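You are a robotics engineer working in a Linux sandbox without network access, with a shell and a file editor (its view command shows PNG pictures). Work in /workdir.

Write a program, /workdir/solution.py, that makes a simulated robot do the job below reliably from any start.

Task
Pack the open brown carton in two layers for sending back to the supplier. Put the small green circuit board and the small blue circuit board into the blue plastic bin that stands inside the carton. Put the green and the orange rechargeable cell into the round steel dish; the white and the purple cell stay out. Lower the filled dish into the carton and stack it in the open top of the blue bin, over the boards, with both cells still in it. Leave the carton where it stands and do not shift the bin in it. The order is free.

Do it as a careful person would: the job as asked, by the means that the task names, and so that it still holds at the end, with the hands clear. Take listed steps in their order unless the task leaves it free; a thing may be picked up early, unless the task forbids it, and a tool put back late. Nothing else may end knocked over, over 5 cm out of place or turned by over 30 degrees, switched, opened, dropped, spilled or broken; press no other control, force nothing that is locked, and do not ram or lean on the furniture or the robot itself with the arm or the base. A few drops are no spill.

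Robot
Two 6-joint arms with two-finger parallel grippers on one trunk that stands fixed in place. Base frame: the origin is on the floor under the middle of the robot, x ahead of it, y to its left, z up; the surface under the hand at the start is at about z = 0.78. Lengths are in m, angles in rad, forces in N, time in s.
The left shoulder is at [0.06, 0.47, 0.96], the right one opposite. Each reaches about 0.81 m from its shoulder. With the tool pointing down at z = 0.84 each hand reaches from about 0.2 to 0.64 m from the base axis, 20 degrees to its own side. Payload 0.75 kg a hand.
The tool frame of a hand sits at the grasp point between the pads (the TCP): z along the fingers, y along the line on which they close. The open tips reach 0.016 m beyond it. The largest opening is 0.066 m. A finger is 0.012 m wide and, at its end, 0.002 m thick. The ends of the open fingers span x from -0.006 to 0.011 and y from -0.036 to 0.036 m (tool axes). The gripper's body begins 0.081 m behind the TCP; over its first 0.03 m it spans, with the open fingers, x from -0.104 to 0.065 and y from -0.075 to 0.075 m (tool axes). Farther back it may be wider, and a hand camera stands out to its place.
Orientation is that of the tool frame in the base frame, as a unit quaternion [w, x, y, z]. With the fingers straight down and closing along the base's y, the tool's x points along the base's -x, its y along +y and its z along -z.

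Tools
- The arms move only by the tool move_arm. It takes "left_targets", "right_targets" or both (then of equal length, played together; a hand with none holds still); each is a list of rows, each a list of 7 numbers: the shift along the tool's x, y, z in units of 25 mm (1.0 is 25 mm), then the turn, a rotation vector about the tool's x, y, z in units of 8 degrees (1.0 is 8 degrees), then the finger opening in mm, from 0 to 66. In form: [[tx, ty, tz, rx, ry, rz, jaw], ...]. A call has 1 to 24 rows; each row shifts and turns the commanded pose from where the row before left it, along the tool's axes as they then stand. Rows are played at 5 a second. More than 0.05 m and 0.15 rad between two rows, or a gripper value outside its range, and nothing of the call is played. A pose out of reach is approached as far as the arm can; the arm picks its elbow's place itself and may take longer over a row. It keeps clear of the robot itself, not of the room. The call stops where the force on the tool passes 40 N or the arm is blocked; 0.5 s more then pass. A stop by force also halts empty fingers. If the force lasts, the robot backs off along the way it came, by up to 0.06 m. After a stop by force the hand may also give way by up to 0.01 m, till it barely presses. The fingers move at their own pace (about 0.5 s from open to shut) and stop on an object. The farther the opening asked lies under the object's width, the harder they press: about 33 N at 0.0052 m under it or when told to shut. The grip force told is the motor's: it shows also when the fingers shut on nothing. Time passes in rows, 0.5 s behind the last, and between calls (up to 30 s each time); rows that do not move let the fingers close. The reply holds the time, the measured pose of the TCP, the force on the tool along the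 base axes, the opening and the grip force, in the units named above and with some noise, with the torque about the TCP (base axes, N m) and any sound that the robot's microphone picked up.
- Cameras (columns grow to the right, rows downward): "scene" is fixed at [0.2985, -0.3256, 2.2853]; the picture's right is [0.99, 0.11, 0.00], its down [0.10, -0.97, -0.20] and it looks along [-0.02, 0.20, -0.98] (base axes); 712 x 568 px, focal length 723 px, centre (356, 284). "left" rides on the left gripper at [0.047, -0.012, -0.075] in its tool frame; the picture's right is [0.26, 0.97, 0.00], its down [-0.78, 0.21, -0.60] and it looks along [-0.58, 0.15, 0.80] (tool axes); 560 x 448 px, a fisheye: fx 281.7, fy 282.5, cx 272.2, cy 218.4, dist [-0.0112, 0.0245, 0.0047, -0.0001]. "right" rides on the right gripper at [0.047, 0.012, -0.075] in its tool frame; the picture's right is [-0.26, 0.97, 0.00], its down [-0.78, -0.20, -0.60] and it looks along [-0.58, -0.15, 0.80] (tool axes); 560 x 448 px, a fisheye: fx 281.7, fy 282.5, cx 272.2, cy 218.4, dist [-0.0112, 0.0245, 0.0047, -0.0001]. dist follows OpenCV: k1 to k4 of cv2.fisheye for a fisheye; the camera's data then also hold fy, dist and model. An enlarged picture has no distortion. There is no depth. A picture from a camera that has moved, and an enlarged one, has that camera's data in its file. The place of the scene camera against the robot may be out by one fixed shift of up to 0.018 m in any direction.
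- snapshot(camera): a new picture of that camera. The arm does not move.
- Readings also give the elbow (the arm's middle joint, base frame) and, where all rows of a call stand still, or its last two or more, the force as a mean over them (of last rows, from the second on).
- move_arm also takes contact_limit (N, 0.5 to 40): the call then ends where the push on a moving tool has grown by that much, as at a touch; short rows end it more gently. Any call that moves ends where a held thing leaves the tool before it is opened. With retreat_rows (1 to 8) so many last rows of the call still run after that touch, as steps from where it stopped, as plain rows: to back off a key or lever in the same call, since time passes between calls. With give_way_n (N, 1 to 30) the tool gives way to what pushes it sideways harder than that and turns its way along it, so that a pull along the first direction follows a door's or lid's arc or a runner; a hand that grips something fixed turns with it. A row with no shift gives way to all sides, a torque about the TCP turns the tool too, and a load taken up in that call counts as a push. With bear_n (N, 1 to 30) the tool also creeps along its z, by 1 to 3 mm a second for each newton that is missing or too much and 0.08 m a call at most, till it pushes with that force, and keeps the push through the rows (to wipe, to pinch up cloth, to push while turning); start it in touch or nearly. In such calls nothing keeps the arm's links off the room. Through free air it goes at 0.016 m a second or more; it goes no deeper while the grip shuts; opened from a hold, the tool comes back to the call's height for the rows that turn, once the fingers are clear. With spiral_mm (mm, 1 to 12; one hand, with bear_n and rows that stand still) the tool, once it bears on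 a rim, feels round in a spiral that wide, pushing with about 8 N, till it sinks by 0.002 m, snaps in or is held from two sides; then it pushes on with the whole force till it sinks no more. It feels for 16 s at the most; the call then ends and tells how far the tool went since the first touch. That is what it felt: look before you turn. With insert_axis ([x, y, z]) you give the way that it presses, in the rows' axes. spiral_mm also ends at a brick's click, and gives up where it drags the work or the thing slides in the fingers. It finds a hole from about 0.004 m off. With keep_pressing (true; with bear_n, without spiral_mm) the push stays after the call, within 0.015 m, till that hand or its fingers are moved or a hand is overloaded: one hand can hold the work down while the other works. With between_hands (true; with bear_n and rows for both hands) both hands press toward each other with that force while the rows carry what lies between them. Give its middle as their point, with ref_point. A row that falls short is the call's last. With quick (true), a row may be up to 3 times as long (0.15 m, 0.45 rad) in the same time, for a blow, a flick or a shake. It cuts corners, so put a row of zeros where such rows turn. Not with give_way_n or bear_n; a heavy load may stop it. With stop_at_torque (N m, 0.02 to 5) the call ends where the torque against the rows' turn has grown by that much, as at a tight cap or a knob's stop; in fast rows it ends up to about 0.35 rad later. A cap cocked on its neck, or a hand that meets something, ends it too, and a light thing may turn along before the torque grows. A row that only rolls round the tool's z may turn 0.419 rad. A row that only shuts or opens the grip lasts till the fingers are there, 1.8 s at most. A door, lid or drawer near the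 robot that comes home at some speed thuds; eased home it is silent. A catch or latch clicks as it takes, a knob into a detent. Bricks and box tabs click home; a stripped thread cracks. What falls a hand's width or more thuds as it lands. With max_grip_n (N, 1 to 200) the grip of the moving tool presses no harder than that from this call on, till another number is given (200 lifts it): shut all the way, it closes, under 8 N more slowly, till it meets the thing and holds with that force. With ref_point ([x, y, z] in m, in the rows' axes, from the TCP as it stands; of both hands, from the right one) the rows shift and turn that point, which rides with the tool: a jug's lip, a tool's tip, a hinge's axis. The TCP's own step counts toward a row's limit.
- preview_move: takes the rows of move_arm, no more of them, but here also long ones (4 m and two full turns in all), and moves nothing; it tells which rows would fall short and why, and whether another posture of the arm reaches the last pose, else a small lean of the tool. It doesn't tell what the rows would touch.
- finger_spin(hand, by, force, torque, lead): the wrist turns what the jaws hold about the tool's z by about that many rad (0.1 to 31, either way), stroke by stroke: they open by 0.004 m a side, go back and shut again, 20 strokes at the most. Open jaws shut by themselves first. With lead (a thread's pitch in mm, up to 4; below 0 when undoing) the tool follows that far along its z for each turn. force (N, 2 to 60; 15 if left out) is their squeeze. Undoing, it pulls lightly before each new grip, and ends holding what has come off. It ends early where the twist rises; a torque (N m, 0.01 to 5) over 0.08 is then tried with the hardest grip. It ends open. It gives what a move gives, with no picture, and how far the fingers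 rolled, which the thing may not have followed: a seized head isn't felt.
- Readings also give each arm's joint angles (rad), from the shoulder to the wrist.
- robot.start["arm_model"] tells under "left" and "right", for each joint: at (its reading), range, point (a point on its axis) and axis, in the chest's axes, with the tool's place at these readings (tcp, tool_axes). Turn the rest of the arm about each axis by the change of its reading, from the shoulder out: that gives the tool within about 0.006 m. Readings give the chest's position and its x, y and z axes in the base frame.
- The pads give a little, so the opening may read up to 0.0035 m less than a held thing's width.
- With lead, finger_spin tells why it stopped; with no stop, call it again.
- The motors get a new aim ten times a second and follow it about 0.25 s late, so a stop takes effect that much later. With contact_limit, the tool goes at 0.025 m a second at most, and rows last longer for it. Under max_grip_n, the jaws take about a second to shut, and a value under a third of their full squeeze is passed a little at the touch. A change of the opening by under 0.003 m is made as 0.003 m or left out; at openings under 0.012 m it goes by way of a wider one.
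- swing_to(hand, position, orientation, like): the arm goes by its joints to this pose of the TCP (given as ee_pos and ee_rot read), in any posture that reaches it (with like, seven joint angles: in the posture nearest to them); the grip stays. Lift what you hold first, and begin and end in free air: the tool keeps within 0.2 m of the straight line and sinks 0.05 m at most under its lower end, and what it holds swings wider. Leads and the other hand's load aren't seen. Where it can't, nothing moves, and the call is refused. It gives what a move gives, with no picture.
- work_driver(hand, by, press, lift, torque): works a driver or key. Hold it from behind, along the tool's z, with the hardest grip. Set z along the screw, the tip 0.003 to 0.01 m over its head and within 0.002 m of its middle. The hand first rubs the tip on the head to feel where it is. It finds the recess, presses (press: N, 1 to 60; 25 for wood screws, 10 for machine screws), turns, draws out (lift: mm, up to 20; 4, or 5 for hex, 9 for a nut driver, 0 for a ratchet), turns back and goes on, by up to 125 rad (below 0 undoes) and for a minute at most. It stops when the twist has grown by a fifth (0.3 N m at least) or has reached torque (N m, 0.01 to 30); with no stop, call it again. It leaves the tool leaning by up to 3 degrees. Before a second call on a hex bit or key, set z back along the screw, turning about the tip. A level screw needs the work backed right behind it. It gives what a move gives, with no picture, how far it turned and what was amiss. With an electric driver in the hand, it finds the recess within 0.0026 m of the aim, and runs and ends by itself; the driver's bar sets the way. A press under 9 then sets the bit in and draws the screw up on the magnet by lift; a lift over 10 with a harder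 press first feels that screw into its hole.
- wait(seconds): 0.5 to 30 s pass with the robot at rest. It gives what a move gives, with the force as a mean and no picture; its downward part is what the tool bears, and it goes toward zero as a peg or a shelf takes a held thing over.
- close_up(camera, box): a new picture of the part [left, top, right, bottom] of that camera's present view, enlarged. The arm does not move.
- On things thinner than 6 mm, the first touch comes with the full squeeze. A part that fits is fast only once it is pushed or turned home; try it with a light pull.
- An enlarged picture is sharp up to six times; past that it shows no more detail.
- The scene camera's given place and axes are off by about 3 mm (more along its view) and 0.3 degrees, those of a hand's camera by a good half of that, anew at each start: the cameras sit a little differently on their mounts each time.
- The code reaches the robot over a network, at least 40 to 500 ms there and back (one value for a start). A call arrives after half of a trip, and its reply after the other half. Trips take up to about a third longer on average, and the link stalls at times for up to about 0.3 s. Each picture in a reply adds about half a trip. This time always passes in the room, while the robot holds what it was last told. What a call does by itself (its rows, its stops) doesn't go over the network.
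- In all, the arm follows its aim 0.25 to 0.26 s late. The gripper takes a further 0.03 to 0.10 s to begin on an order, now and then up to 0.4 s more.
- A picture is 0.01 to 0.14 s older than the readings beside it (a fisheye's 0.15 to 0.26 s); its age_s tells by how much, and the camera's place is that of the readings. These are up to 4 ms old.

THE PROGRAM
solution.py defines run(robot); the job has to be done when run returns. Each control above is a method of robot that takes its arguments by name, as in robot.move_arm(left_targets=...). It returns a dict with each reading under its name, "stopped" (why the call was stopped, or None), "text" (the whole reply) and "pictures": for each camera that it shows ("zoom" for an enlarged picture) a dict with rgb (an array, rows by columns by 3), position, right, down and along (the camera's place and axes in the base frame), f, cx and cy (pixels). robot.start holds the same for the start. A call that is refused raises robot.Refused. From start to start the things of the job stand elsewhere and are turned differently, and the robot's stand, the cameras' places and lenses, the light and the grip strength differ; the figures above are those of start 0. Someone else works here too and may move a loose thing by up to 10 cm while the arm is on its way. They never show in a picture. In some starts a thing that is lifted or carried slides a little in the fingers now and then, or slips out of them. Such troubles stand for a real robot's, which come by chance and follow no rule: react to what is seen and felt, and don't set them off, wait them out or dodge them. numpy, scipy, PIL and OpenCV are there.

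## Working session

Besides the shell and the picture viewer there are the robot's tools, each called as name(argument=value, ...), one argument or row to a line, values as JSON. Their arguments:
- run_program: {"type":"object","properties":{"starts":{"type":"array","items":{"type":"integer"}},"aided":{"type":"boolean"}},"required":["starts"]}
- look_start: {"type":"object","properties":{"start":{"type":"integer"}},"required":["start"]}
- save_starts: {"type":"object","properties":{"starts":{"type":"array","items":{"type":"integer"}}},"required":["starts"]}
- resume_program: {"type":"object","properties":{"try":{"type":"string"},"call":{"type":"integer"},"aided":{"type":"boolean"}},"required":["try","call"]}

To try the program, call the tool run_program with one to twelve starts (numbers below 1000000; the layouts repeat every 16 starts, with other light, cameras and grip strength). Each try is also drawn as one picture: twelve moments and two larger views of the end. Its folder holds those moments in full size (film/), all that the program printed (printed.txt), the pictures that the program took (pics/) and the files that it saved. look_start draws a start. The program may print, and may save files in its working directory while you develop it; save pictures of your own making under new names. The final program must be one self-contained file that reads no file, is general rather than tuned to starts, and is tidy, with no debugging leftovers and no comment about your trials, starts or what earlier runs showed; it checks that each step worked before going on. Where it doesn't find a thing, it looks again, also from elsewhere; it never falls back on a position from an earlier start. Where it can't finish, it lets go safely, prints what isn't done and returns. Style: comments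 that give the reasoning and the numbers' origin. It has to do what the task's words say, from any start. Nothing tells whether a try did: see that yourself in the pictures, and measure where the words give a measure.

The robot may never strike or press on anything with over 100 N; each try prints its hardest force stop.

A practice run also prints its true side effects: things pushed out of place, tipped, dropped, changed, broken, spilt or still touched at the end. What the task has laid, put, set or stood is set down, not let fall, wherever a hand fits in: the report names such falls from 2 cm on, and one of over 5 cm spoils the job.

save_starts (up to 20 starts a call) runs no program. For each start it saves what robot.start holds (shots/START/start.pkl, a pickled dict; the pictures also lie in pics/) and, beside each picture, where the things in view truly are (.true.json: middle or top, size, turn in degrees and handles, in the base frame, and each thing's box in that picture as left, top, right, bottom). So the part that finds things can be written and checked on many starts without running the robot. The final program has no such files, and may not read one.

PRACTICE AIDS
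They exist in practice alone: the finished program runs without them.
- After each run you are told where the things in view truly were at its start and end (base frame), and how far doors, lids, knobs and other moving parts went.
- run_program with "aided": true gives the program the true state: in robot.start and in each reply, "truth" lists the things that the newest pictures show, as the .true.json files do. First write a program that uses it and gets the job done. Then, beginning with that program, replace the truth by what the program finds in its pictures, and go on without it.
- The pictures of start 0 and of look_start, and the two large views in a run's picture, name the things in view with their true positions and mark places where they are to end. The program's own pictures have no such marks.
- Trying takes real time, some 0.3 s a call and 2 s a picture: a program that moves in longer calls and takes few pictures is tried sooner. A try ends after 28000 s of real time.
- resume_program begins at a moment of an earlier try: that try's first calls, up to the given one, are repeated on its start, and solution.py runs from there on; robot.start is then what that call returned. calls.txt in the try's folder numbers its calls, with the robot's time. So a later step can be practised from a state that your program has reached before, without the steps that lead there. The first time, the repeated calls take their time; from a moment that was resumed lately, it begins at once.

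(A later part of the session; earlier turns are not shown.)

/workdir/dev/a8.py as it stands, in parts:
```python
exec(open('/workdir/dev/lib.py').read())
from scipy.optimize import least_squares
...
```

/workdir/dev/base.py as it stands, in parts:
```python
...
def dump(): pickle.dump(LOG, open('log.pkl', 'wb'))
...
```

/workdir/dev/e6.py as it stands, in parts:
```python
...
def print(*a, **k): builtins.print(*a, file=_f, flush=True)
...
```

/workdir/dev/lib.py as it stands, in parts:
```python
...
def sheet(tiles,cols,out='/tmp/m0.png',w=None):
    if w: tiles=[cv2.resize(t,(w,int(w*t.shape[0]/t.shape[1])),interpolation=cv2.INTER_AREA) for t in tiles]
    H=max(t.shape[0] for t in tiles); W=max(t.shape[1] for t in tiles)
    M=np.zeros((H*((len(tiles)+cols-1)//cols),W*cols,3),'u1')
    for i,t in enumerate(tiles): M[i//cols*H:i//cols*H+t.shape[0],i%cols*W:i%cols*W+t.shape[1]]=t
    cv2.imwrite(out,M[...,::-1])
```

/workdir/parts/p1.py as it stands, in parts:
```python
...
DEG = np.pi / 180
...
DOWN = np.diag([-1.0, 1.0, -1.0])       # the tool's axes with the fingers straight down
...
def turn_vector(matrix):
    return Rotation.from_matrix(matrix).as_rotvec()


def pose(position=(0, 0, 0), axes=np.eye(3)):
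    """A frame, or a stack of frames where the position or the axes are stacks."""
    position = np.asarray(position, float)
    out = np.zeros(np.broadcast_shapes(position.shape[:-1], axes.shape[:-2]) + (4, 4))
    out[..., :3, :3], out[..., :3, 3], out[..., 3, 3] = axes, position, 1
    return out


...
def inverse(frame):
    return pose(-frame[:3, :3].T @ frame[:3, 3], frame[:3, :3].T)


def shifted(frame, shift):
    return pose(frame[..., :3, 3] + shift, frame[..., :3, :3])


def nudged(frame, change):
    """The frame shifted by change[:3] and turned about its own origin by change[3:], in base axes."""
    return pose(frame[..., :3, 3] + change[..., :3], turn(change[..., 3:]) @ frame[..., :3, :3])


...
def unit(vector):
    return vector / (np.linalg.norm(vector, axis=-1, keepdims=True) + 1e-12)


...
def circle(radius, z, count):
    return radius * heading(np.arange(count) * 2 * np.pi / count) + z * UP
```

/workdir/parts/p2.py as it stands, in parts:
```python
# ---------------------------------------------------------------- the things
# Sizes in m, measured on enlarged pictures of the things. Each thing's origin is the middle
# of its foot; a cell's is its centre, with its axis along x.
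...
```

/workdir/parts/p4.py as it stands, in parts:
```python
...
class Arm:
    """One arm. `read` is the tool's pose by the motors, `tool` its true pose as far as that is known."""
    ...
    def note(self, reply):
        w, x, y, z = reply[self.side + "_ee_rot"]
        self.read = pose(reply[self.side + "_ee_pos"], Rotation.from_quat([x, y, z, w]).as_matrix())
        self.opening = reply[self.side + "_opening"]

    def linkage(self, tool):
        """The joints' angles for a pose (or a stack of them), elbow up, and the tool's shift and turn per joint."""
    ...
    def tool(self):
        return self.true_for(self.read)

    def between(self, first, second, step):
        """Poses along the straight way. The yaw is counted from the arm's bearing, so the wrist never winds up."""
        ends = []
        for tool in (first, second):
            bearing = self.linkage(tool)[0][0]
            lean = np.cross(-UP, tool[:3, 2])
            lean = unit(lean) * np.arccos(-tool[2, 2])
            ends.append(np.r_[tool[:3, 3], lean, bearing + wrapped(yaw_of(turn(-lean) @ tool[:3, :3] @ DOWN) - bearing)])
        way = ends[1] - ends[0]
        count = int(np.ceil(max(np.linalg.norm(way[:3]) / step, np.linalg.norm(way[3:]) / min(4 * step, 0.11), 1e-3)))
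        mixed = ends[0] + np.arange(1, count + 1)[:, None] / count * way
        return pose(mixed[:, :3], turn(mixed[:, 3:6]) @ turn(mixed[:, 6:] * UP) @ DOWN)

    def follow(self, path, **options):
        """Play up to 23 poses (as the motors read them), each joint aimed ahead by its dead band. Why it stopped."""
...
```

```bash
cd /workdir; python - <<'E'
s=open('parts/p4.py').read()
s=s.replace("lean = unit(lean) * np.arccos(-tool[2, 2])","lean = unit(lean) * np.arctan2(np.linalg.norm(lean), -tool[2, 2])")
open('parts/p4.py','w').write(s)
E
grep PRE runs/008_start0/log.txt | cut -c1-190 | awk '{k=$5 $6 $7 $8 $9 $10 $11 $12; if (c[k]++<3) print}' | head -20;  grep PRE runs/008_start0/log.txt | cut -c1-50 | grep -vi "all" | head -30; grep -v PRE runs/008_start0/log.txt | sed 's/  */ /g' | head -60 | cut -c1-150
```

```text
PRE 0.13 0.8 0 right hand would fall short: row 8 (row 8: the arm would meet the robot's body; short by 0.058 m and 0.07 rad; no clear posture reaches the last pose from here)
PRE 0.13 0.8 1.2 right hand would fall short: row 6, 7, 8 (row 6: the arm would meet the robot's body; short by 0.011 m and 0.052 rad; no clear posture reaches the last pose from here)
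PRE 0.13 0.8 2.0 right hand would fall short: row 6, 7, 8 (row 6: the arm would meet the robot's body; short by 0.008 m and 0.07 rad; no clear posture reaches the last pose from here)
PRE 0.13 0.8 2.7 right hand would fall short: row 6, 7, 8 (row 6: the arm would meet the robot's body; short by 0.004 m and 0.035 rad; no clear posture reaches the last pose from here)
PRE 0.13 0.9 0 every row is in reach
PRE 0.13 0.9 1.2 right hand would fall short: row 8 (row 8: the arm would meet the robot's body; short by 0.02 m and 0.14 rad; no clear posture reaches the last pose from here)
PRE 0.13 0.9 2.0 right hand would fall short: row 8 (row 8: the arm would meet the robot's body; short by 0.011 m and 0.105 rad; no clear posture reaches the last pose from here; it does wit
PRE 0.13 0.9 2.7 every row is in reach
PRE 0.13 1.0 0 every row is in reach
PRE 0.15 0.8 1.2 right hand would fall short: row 7, 8 (row 7: the arm would meet the robot's body; short by 0.034 m and 0.175 rad; no clear posture reaches the last pose from here)
PRE 0.15 0.8 2.0 right hand would fall short: row 7, 8 (row 7: the arm would meet the robot's body; short by 0.029 m and 0.209 rad; no clear posture reaches the last pose from here)
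PRE 0.15 0.8 2.7 right hand would fall short: row 7, 8 (row 7: the arm would meet the robot's body; short by 0.011 m and 0.105 rad; no clear posture reaches the last pose from here; it does 
PRE 0.13 0.9 0 every row is in reach
PRE 0.13 0.9 2.7 every row is in reach
PRE 0.13 1.0 0 every row is in reach
PRE 0.13 1.0 1.2 every row is in reach
PRE 0.13 1.0 2.0 every row is in reach
PRE 0.13 1.0 2.7 every row is in reach
PRE 0.15 0.9 0 every row is in reach
PRE 0.15 0.9 1.2 every row is in reach
PRE 0.15 0.9 2.0 every row is in reach
PRE 0.15 0.9 2.7 every row is in reach
PRE 0.15 1.0 0 every row is in reach
PRE 0.15 1.0 1.2 every row is in reach
PRE 0.15 1.0 2.0 every row is in reach
PRE 0.15 1.0 2.7 every row is in reach
PRE 0.17 0.9 0 every row is in reach
PRE 0.17 0.9 1.2 every row is in reach
PRE 0.17 0.9 2.0 every row is in reach
PRE 0.17 0.9 2.7 every row is in reach
PRE 0.17 1.0 0 every row is in reach
PRE 0.17 1.0 1.2 every row is in reach
PRE 0.17 1.0 2.0 every row is in reach
PRE 0.17 1.0 2.7 every row is in reach
PRE 0.19 0.8 0 every row is in reach
PRE 0.19 0.8 1.2 every row is in reach
PRE 0.19 0.8 2.0 every row is in reach
PRE 0.19 0.9 0 every row is in reach
PRE 0.19 0.9 1.2 every row is in reach
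PRE 0.19 0.9 2.0 every row is in reach
PRE 0.19 0.9 2.7 every row is in reach
PRE 0.19 1.0 0 every row is in reach
 [ 250. 560. 1080.] err [-1.6 0.9 -4.2] dq [ 1.53 0.21 0.67 -1.18 -0.15 1.44] F [-8.3, -5.8, -6.8] None
 [ 250. -560. 1080.] err [ 0.9 2.2 -0.7] dq [-0.19 0.33 -0.09 0.88 0.31 -0.34] F [-7.2, 5.0, -5.7] None
far [ 292.59 -133.98 1004.32] err [ 0.11 -1.12 -0.02] dq [-0.33 -0.11 0.16 0.47 0.03 -0.11] F [-8.4, -12.6, -6.4] None
fix0 [ 292.59 -133.98 1004.32] err [ 0.21 -0.22 0.48] dq [ 0.06 0.08 -0.21 -0.2 0.29 -0.22] F [-6.5, -10.8, -5.0] None
up [ 292.59 -133.98 1034.32] err [ 0.31 2.48 -5.32] dq [ 0.25 0.78 -0.04 -0.18 -0.31 0.54] F [0.1, -1.4, -9.0] None
down [ 294.4 -133.09 1004.32] err [-0.8 1.49 22.68] dq [ 0.31 -0.17 -4.12 -0.2 4.45 0.35] F [3.9, 6.3, 1.8] stopped in row 2 (right hand): the force o
fix0 [ 294.4 -133.09 1004.32] err [-0.8 -2.81 -4.82] dq [-0.44 -0.21 1.22 0.63 -0.73 -0.73] F [4.9, 8.0, 5.0] None
fix1 [ 294.4 -133.09 1004.32] err [ 0.4 -0.91 -0.12] dq [ 0.11 -0.15 0.23 -0.47 -0.16 0.21] F [-3.3, -6.6, -6.9] None
fix2 [ 294.4 -133.09 1004.32] err [-0.8 0.69 2.68] dq [ 0.1 -0.19 -0.26 0.09 0.23 0.24] F [-5.8, -7.4, -7.0] None
fix3 [ 294.4 -133.09 1004.32] err [0.8 0.09 2.48] dq [-0.15 -0.17 -0.24 0.14 0.1 -0.48] F [1.4, 2.5, 4.7] None
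far [ 481.95 -189.65 990. ] err [-0.45 1.65 3.1 ] dq [-0.06 -0.27 -0.14 0.61 -0.07 0.15] F [-16.6, -10.3, -6.3] None
fix0 [ 481.95 -189.65 990. ] err [-2.25 -0.95 -1.9 ] dq [-0.02 -0.33 0.93 0.18 -0.28 -0.08] F [1.4, 1.4, 5.0] None
fix1 [ 481.95 -189.65 990. ] err [1.95 1.05 1. ] dq [-0.04 0.25 -0.62 0.05 0.01 -0.1 ] F [-19.5, -12.0, -7.7] None
fix2 [ 481.95 -189.65 990. ] err [ 0.05 -0.25 -0.3 ] dq [-0.05 0.28 -0.41 0.07 0.47 -0.11] F [13.2, 9.4, 3.6] None
up [ 481.95 -189.65 1020. ] err [ 0.85 -0.95 -1.9 ] dq [-0.07 0.26 -0.08 -0.18 0.09 0.31] F [-19.2, -14.5, -9.4] None
down [ 482.53 -189.6 990. ] err [-0.43 -0.8 19.3 ] dq [-0.01 0.73 -4.93 -0.09 4.92 0.02] F [-8.2, -6.3, -8.8] stopped in row 3 (right hand): the force
fix0 [ 482.53 -189.6 990. ] err [-0.43 0.9 1. ] dq [-0.01 -0.12 0.01 0.32 -0.07 -0.32] F [21.3, 15.5, 5.2] None
fix1 [ 482.53 -189.6 990. ] err [-0.33 -2.8 -1. ] dq [-0. -0.05 0.28 -0.61 0.24 0.03] F [-6.8, -5.2, -3.7] None
fix2 [ 482.53 -189.6 990. ] err [0.87 2.3 0.4 ] dq [-0.02 -0.09 0.08 0.45 -0.66 0.03] F [-10.2, -7.0, -5.3] None
fix3 [ 482.53 -189.6 990. ] err [ 1.37 -0.4 7.4 ] dq [ 0. -0.08 -1.28 -0.31 0.95 0.03] F [-16.3, -12.9, -6.9] None
far [ 419.47 -258.99 1023.65] err [-0.87 -0.11 -1.95] dq [ 0.05 -0.13 0.56 0. -0.43 0.17] F [15.1, 9.5, 4.8] None
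fix0 [ 419.47 -258.99 1023.65] err [-0.17 -0.01 -0.35] dq [-0.01 -0.25 0.41 0.04 -0.49 -0.45] F [-9.0, -5.1, -6.6] None
up [ 419.47 -258.99 1053.65] err [-0.47 -1.51 -0.95] dq [-0.17 -0.07 0.27 0.05 0.04 0.09] F [-8.2, -3.8, -8.0] None
down [ 420.67 -258.91 1023.65] err [-2.27 -2.19 26.25] dq [-0.07 -0.38 -4.48 -0.06 5.35 0.52] F [-8.7, -4.1, -8.5] stopped in row 2 (right hand): the 
fix0 [ 420.67 -258.91 1023.65] err [-1.57 -0.79 1.75] dq [-0.09 -0.18 -0.08 0.21 0.54 -0.31] F [2.1, 0.4, 6.9] None
fix1 [ 420.67 -258.91 1023.65] err [ 0.93 -0.29 -0.85] dq [-0.08 -0.03 0.21 -0.05 -0.43 -0.06] F [1.9, 1.9, 6.9] None
fix2 [ 420.67 -258.91 1023.65] err [1.03 1.01 0.55] dq [-0.03 0.29 -0.5 0.16 0.24 0.33] F [-12.0, -7.4, -6.6] None
fix3 [ 420.67 -258.91 1023.65] err [ 0.73 -1.39 -2.25] dq [ 0.04 0.19 0.16 -0.53 -0.1 -0.37] F [14.2, 7.7, 5.3] None
far [ 398.86 -309.47 1007.87] err [ 0.34 0.27 -0.27] dq [-0.07 0.27 -0.29 0.16 0.3 0.5 ] F [14.6, 7.4, 3.5] None
up [ 398.86 -309.47 1037.87] err [ 1.74 -1.43 1.03] dq [-0.33 0.1 -0.32 0.03 0.11 -0.47] F [1.2, 0.0, -8.6] None
down [ 398.31 -306.88 1007.87] err [ 2.09 -2.82 31.03] dq [-0.56 -0.66 -5.13 0.06 5.57 -0.7 ] F [0.7, 1.0, -0.6] stopped in row 1 (right hand): the fo
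fix0 [ 398.31 -306.88 1007.87] err [-3.21 -0.02 -1.17] dq [ 0.24 -0.67 1.07 -0.05 -0.65 0.19] F [1.2, 0.2, 7.3] None
fix1 [ 398.31 -306.88 1007.87] err [ 0.49 1.48 -0.07] dq [ 0.1 0.15 -0.18 0.14 -0.05 0.02] F [-12.5, -5.7, -5.8] None
fix2 [ 398.31 -306.88 1007.87] err [ 0.49 -1.32 -0.07] dq [-0.05 0.15 -0.18 -0.32 0.3 -0.05] F [11.3, 6.3, 2.7] None
fix3 [ 398.31 -306.88 1007.87] err [-0.51 0.68 -0.37] dq [-0.05 0.04 0.02 0.34 0.03 0.17] F [10.3, 4.1, 4.6] None
far [363.85 -23.6 990. ] err [ 0.95 0.1 -3. ] dq [ 0.09 0.4 -0.14 -0.45 -0.01 -0.2 ] F [-15.3, -24.5, -9.3] None
fix0 [363.85 -23.6 990. ] err [-0.65 -2.1 -7.3 ] dq [ 0.04 0.35 0.79 -0.3 0.03 0.03] F [16.9, 25.5, 6.8] None
fix1 [363.85 -23.6 990. ] err [0.85 1.2 2.8 ] dq [ 0.04 0.28 -1.06 -0.13 0.43 0.21] F [2.6, 5.0, -2.8] None
fix2 [363.85 -23.6 990. ] err [-0.45 0.4 -4.7 ] dq [ 0.06 -0.07 1.04 0. -0.85 -0.16] F [18.4, 27.5, 6.5] None
fix3 [363.85 -23.6 990. ] err [-0.25 0.7 6.7 ] dq [ 0.03 -0.04 -1.22 0.1 0.8 0.07] F [-14.8, -20.8, -9.6] None
up [ 363.85 -23.6 1020. ] err [-0.55 -0.1 2.2 ] dq [-0.03 -1.48 2.33 0.21 -1.67 0.06] F [-17.1, -25.0, -11.6] None
down [363.5 -24.44 990. ] err [-0.5 0.34 24.4 ] dq [ 0.02 2.14 -8.69 0.12 6.54 0.08] F [-7.8, -12.3, -9.8] stopped in row 3 (right hand): the force on
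fix0 [363.5 -24.44 990. ] err [ 0.3 -1.06 -1. ] dq [ 0.03 0.3 -0.35 -0.33 0.52 0.17] F [19.3, 27.2, 7.4] None
fix1 [363.5 -24.44 990. ] err [-1.7 0.84 -0.1 ] dq [ 0.03 0.02 -0.02 0.47 0.1 -0.03] F [16.3, 24.0, 5.1] None
fix2 [363.5 -24.44 990. ] err [ 0.8 -0.46 -0.6 ] dq [ 0.03 -0.14 0.37 -0.35 -0.33 0.01] F [18.3, 28.1, 7.7] None
fix3 [363.5 -24.44 990. ] err [-0.4 0.24 -0.6 ] dq [ 0.01 -0.05 0.2 0.12 -0.16 -0.11] F [-4.2, -6.2, -5.4] None
far [ 227.26 -221.19 1015.48] err [ 0.14 -2.31 6.72] dq [-0.51 -1.49 0.2 0.36 -0.17 -0.1 ] F [7.3, 10.3, 1.8] None
fix0 [ 227.26 -221.19 1015.48] err [ 0.94 -1.21 1.32] dq [ 0.08 -0.25 -0. -0.55 0.07 0.03] F [-6.9, -8.7, -6.9] None
fix1 [ 227.26 -221.19 1015.48] err [-1.76 0.79 0.92] dq [ 0.03 -0.14 -0.03 0.51 0.1 0.29] F [-6.2, -6.8, -2.5] None
fix2 [ 227.26 -221.19 1015.48] err [ 1.24 0.99 -1.08] dq [ 0.1 0.41 -0.21 -0.29 -0.06 -0.47] F [-2.7, -5.1, -0.9] None
fix3 [ 227.26 -221.19 1015.48] err [-0.46 -1.11 -0.68] dq [ 0. -0.06 0.19 -0.07 0.08 0.33] F [8.2, 9.7, 0.6] None
up [ 227.26 -221.19 1045.48] err [-0.36 1.79 -0.38] dq [ 0.01 0.24 -0.17 0.36 -0.08 -0.03] F [0.1, 1.2, -8.3] None
down [ 225.03 -221.95 1015.48] err [ 1.07 2.25 29.12] dq [-0.03 -0.25 -5.35 0.14 5.53 0.06] F [-5.4, -6.0, -8.0] stopped in row 2 (right hand): the fo
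fix0 [ 225.03 -221.95 1015.48] err [ 0.17 -0.85 0.52] dq [-0.24 -0.01 -0.09 0.18 0.28 -0.89] F [0.2, 1.1, 7.2] None
fix1 [ 225.03 -221.95 1015.48] err [ 1.07 -0.75 -0.78] dq [-0.23 0.09 0.06 -0.04 -0.04 0.35] F [1.2, -0.4, 6.6] None
fix2 [ 225.03 -221.95 1015.48] err [-0.53 0.95 -0.18] dq [ 0.26 0.08 -0.04 -0.11 -0.07 0.13] F [0.6, -0.5, -8.8] None
fix3 [ 225.03 -221.95 1015.48] err [-1.83 0.25 -0.48] dq [ 0.25 -0.11 0.21 0.11 -0.06 0.08] F [5.7, 11.0, 2.8] None
far [ 318.78 -114.1 1001.19] err [2.62 0.4 0.41] dq [-0.34 0.3 -0.53 0.21 0.13 -0.09] F [-10.9, -12.4, -6.2] None
fix0 [ 318.78 -114.1 1001.19] err [ 2.02 -1.6 -2.19] dq [-0.14 0.33 -0.07 -0.44 0.18 -0.08] F [9.6, 13.4, 3.5] None
fix1 [ 318.78 -114.1 1001.19] err [-1.28 0.9 -3.19] dq [-0.02 0.26 0.23 0.5 -0.21 -0.06] F [8.5, 10.2, 0.8] None
```

```bash
cd /workdir; grep PRE runs/008_start0/log.txt | grep -v "every row" | cut -c1-20 | tr '\n' ';'; cat > dev/e7.py <<'E'

import pickle
def run(robot):
    L = []
    A, B = Arm(robot, 'left'), Arm(robot, 'right')
    A.follow(A.between(A.read, pose((0.25, 0.56, 1.08), DOWN), 0.03))
    aim = [pose(robot.start['right_ee_pos'], DOWN)]
    def to(goal, step=0.03, hold=0):
        P = np.concatenate([aim[0][None], B.between(aim[0], goal, step)]); aim[0] = goal
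        rows = [[*(s[:3, 3] / 0.025), *(turn_vector(s[:3, :3]) / (8 * DEG)), 66] for s in [inverse(a) @ b for a, b in zip(P, P[1:])]] + [[0] * 6 + [66]] * hold
        r = robot.move_arm(right_targets=np.array(rows).tolist()); B.note(r); return r
    for k, (p, z) in enumerate((((0.33, -0.33), 0.9), ((0.40, -0.03), 1.0))):
        to(shifted(aim[0], [0, 0, 1.05 - aim[0][2, 3]])); to(pose((*p, 1.0), DOWN)); g = pose((*p, z), DOWN); to(g); q0, J = B.linkage(g)
        for j, st, n in ((0, .1, 4), (1, .25, 6), (2, .2, 6), (3, .2, 3), (4, .2, 3), (5, .2, 3)):
            seq = list(range(1, n + 1)) + list(range(n - 1, -n - 1, -1)) + list(range(-n + 1, n + 1)) + [-n, n, 0]
            for s in seq:
                r = to(nudged(g, J[:, j] * s * st * DEG))
                L.append((k, j, B.linkage(aim[0])[0] - q0, B.linkage(B.read)[0] - q0, r['right_joint angles'], r['right_wrist_force'], r['stopped']))
    pickle.dump(L, open('moves.pkl', 'wb'))
E
cat parts/p1.py parts/p2.py parts/p3.py parts/p4.py dev/e7.py > solution.py
```

```text
PRE 0.13 0.8 0 right;PRE 0.13 0.8 1.2 rig;PRE 0.13 0.8 2.0 rig;PRE 0.13 0.8 2.7 rig;PRE 0.13 0.9 1.2 rig;PRE 0.13 0.9 2.0 rig;PRE 0.15 0.8 0 right;PRE 0.15 0.8 1.2 rig;PRE 0.15 0.8 2.0 rig;PRE 0.15 0.8 2.7 rig;PRE 0.17 0.8 0 right;PRE 0.17 0.8 1.2 rig;PRE 0.17 0.8 2.0 rig;PRE 0.17 0.8 2.7 rig;PRE 0.19 0.8 2.7 rig;
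```

run_program(
  starts=[0],
  aided=true,
)

```text
start 0: the program ran to its end; ended at 240 s after 293 calls; force stops 0; side effects: none; picture: runs/009_start0/film.png
truly, at the start (base frame, m): green relay board middle [0.314, 0.347, 0.791], turned -4.0 degrees; repair bin middle [0.34, -0.001, 0.846], turned -86.0 degrees; burnt blue relay board middle [0.329, 0.251, 0.791], turned -24.0 degrees; green rechargeable cell middle [0.43, -0.322, 0.787], turned 18.0 degrees; screw dish top [0.271, -0.313, 0.794], turned -88.0 degrees; orange rechargeable cell middle [0.44, -0.437, 0.787], turned 31.0 degrees; steel parts dish middle [0.271, -0.313, 0.801], turned -88.0 degrees; open carton middle [0.34, 0.0, 0.87], turned -3.0 degrees; large blue capacitor middle [0.53, 0.17, 0.822], turned -90.0 degrees; power transistor middle [0.506, 0.02, 0.782], turned -90.0 degrees; yellow capacitor discharger middle [0.541, 0.085, 0.788], turned -90.0 degrees; white rechargeable cell middle [0.58, -0.29, 0.787], turned -90.0 degrees; flux brush middle [0.495, -0.453, 0.784], turned -90.0 degrees; power transistor middle [0.536, 0.02, 0.782], turned -90.0 degrees; purple rechargeable cell middle [0.58, -0.33, 0.787], turned -90.0 degrees; power transistor middle [0.566, 0.02, 0.782], turned -90.0 degrees
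truly, at the end (base frame, m): green relay board middle [0.314, 0.347, 0.791], turned -4.0 degrees; repair bin middle [0.34, -0.001, 0.846], turned -86.0 degrees; burnt blue relay board middle [0.329, 0.251, 0.791], turned -24.0 degrees; green rechargeable cell middle [0.43, -0.322, 0.787], turned 18.0 degrees; screw dish top [0.271, -0.313, 0.794], turned -88.0 degrees; orange rechargeable cell middle [0.44, -0.437, 0.787], turned 31.0 degrees; steel parts dish middle [0.271, -0.313, 0.801], turned -88.0 degrees; open carton middle [0.34, 0.0, 0.87], turned -3.0 degrees; power transistor middle [0.506, 0.02, 0.782], turned -90.0 degrees; power transistor middle [0.536, 0.02, 0.782], turned -90.0 degrees; fresh carbon filter cassette middle [0.55, -0.07, 0.787], turned -90.0 degrees; yellow capacitor discharger middle [0.541, 0.085, 0.788], turned -90.0 degrees; power transistor middle [0.566, 0.02, 0.782], turned -90.0 degrees; large blue capacitor middle [0.53, 0.17, 0.822], turned -90.0 degrees; red probe lead middle [0.337, 0.684, 0.787]; black probe lead middle [0.36, 0.711, 0.79]
truly, parts that move: preheater dial turns from 0 (shut) to 140 (open) degrees: 0 at the start, 0 to 0 on the way, 0 at the end; test fan rotor turns from 0 (shut) to 360 (open) degrees: 0 at the start, 0 to 0 on the way, 0 at the end
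```

```bash
cd /workdir; python - <<'E'
import pickle,numpy as np,cv2
L=pickle.load(open('runs/009_start0/moves.pkl','rb'))
im=np.full((800,1500,3),255,'u1')
for k in (0,1):
  for j in range(6):
    d=np.degrees([(l[2][j],l[3][j]) for l in L if l[:2]==(k,j)]); s=110/abs(d[:,0]).max()
    o=np.array([125+250*j,200+400*k]); P=(o+d*[s,-s]).astype(int)
    cv2.line(im,tuple(o+[-110,110]),tuple(o+[110,-110]),(200,200,200))
    for i in range(len(P)-1): cv2.line(im,tuple(P[i]),tuple(P[i+1]),(255,0,0) if i<len(P)-4 else (0,0,255),1,cv2.LINE_AA); cv2.circle(im,tuple(P[i+1]),2,(0,0,0),-1)
    cv2.putText(im,'j%d +-%.1f'%(j,abs(d[:,0]).max()),(o[0]-100,o[1]-150),0,.6,(0,0,0))
    if j in(1,2): print(k,j,' '.join('%.2f:%.2f'%tuple(x) for x in d))
cv2.imwrite('/tmp/m0.png',im)
E
```

```text
0 1 0.25:-0.20 0.50:-0.14 0.76:0.25 1.01:0.60 1.26:0.78 1.52:0.86 1.26:0.87 1.01:0.89 0.76:0.90 0.50:0.91 0.25:0.90 0.00:0.90 -0.25:0.63 -0.50:0.62 -0.74:0.42 -0.99:0.12 -1.24:-0.26 -1.48:-0.47 -1.24:-0.49 -0.99:-0.50 -0.74:-0.48 -0.50:-0.47 -0.25:-0.47 0.00:-0.49 0.25:-0.37 0.50:-0.25 0.76:-0.01 1.01:0.27 1.26:0.48 1.52:0.67 -1.48:-0.54 1.52:0.78 0.00:0.86
0 2 0.20:-0.17 0.40:0.12 0.60:0.07 0.80:0.36 1.00:0.54 1.20:0.67 1.00:0.69 0.80:0.72 0.60:0.77 0.40:0.55 0.20:0.57 0.00:0.22 -0.20:-0.15 -0.40:-0.35 -0.60:-0.37 -0.80:-0.67 -1.00:-0.81 -1.20:-1.08 -1.00:-1.10 -0.80:-1.09 -0.60:-1.09 -0.40:-0.69 -0.20:-0.38 0.00:-0.33 0.20:-0.34 0.40:-0.30 0.60:-0.11 0.80:0.13 1.00:0.37 1.20:0.72 -1.20:-0.75 1.20:0.53 0.00:0.36
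1 1 0.26:-0.47 0.56:-0.71 0.88:0.53 1.24:0.29 1.64:-0.03 2.10:0.31 1.64:1.09 1.24:1.53 0.88:1.93 0.56:0.56 0.26:0.57 0.00:1.71 -0.24:-0.24 -0.44:-0.35 -0.62:-0.52 -0.76:-0.22 -0.86:-1.03 -0.90:-1.36 -0.86:-1.69 -0.76:-1.95 -0.62:-2.24 -0.44:-1.77 -0.24:-1.65 0.00:-1.68 0.26:-1.80 0.56:-1.14 0.88:-0.52 1.24:-0.63 1.64:1.50 2.10:3.68 -0.90:-2.08 2.10:-1.32 0.00:-0.87
1 2 0.19:5.52 0.37:3.20 0.54:2.00 0.70:6.13 0.85:4.08 0.99:2.81 0.85:1.83 0.70:4.52 0.54:0.80 0.37:0.14 0.19:1.50 0.00:-2.92 -0.21:-3.86 -0.43:-3.86 -0.68:-3.86 -0.96:-0.18 -1.27:-3.55 -1.63:-2.48 -1.27:-3.86 -0.96:-0.11 -0.68:1.06 -0.43:2.40 -0.21:4.81 0.00:2.53 0.19:5.10 0.37:5.18 0.54:3.33 0.70:3.27 0.85:3.51 0.99:4.85 -1.63:2.56 0.99:3.15 0.00:3.00
```

View /tmp/m0.png

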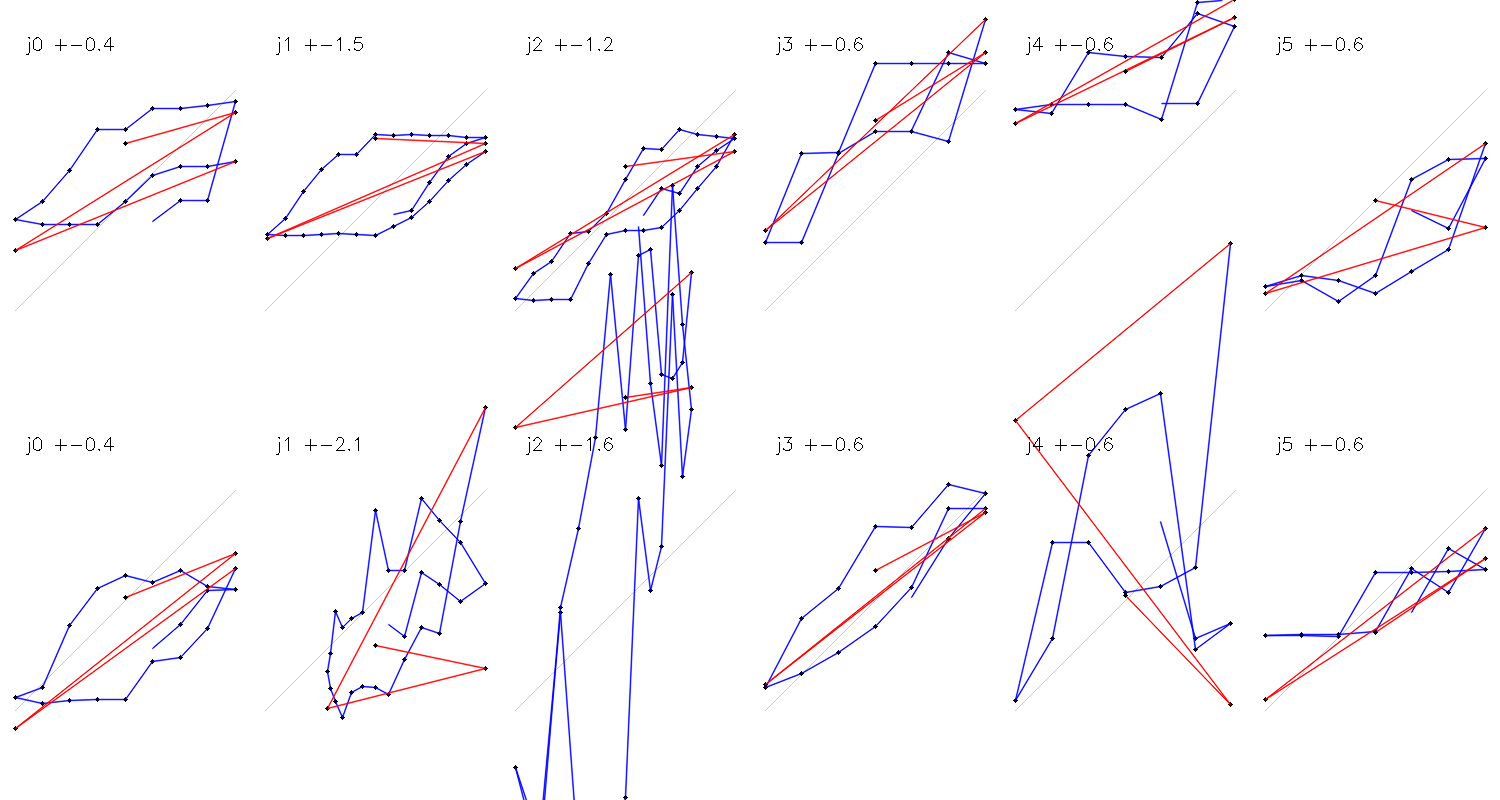

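```bash
cd /workdir; python - <<'E'
exec(open('/workdir/dev/lib.py').read())
tiles=[]
for run in ('004_start0','005_start0'):
    log=pickle.load(open(f'runs/{run}/log.pkl','rb'))
    for i,(tag,r) in enumerate(log):
        for c,p in r.get('pictures',{}).items():
            if c in('left','right') and i>0:
                im=p['rgb'].copy(); cv2.putText(im,f'{run[:3]} {i} {tag}',(5,20),0,.7,(255,0,0),2); tiles.append(im)
print(len(tiles)); sheet(tiles[:16],4,w=400)
E
```

```text
51
```

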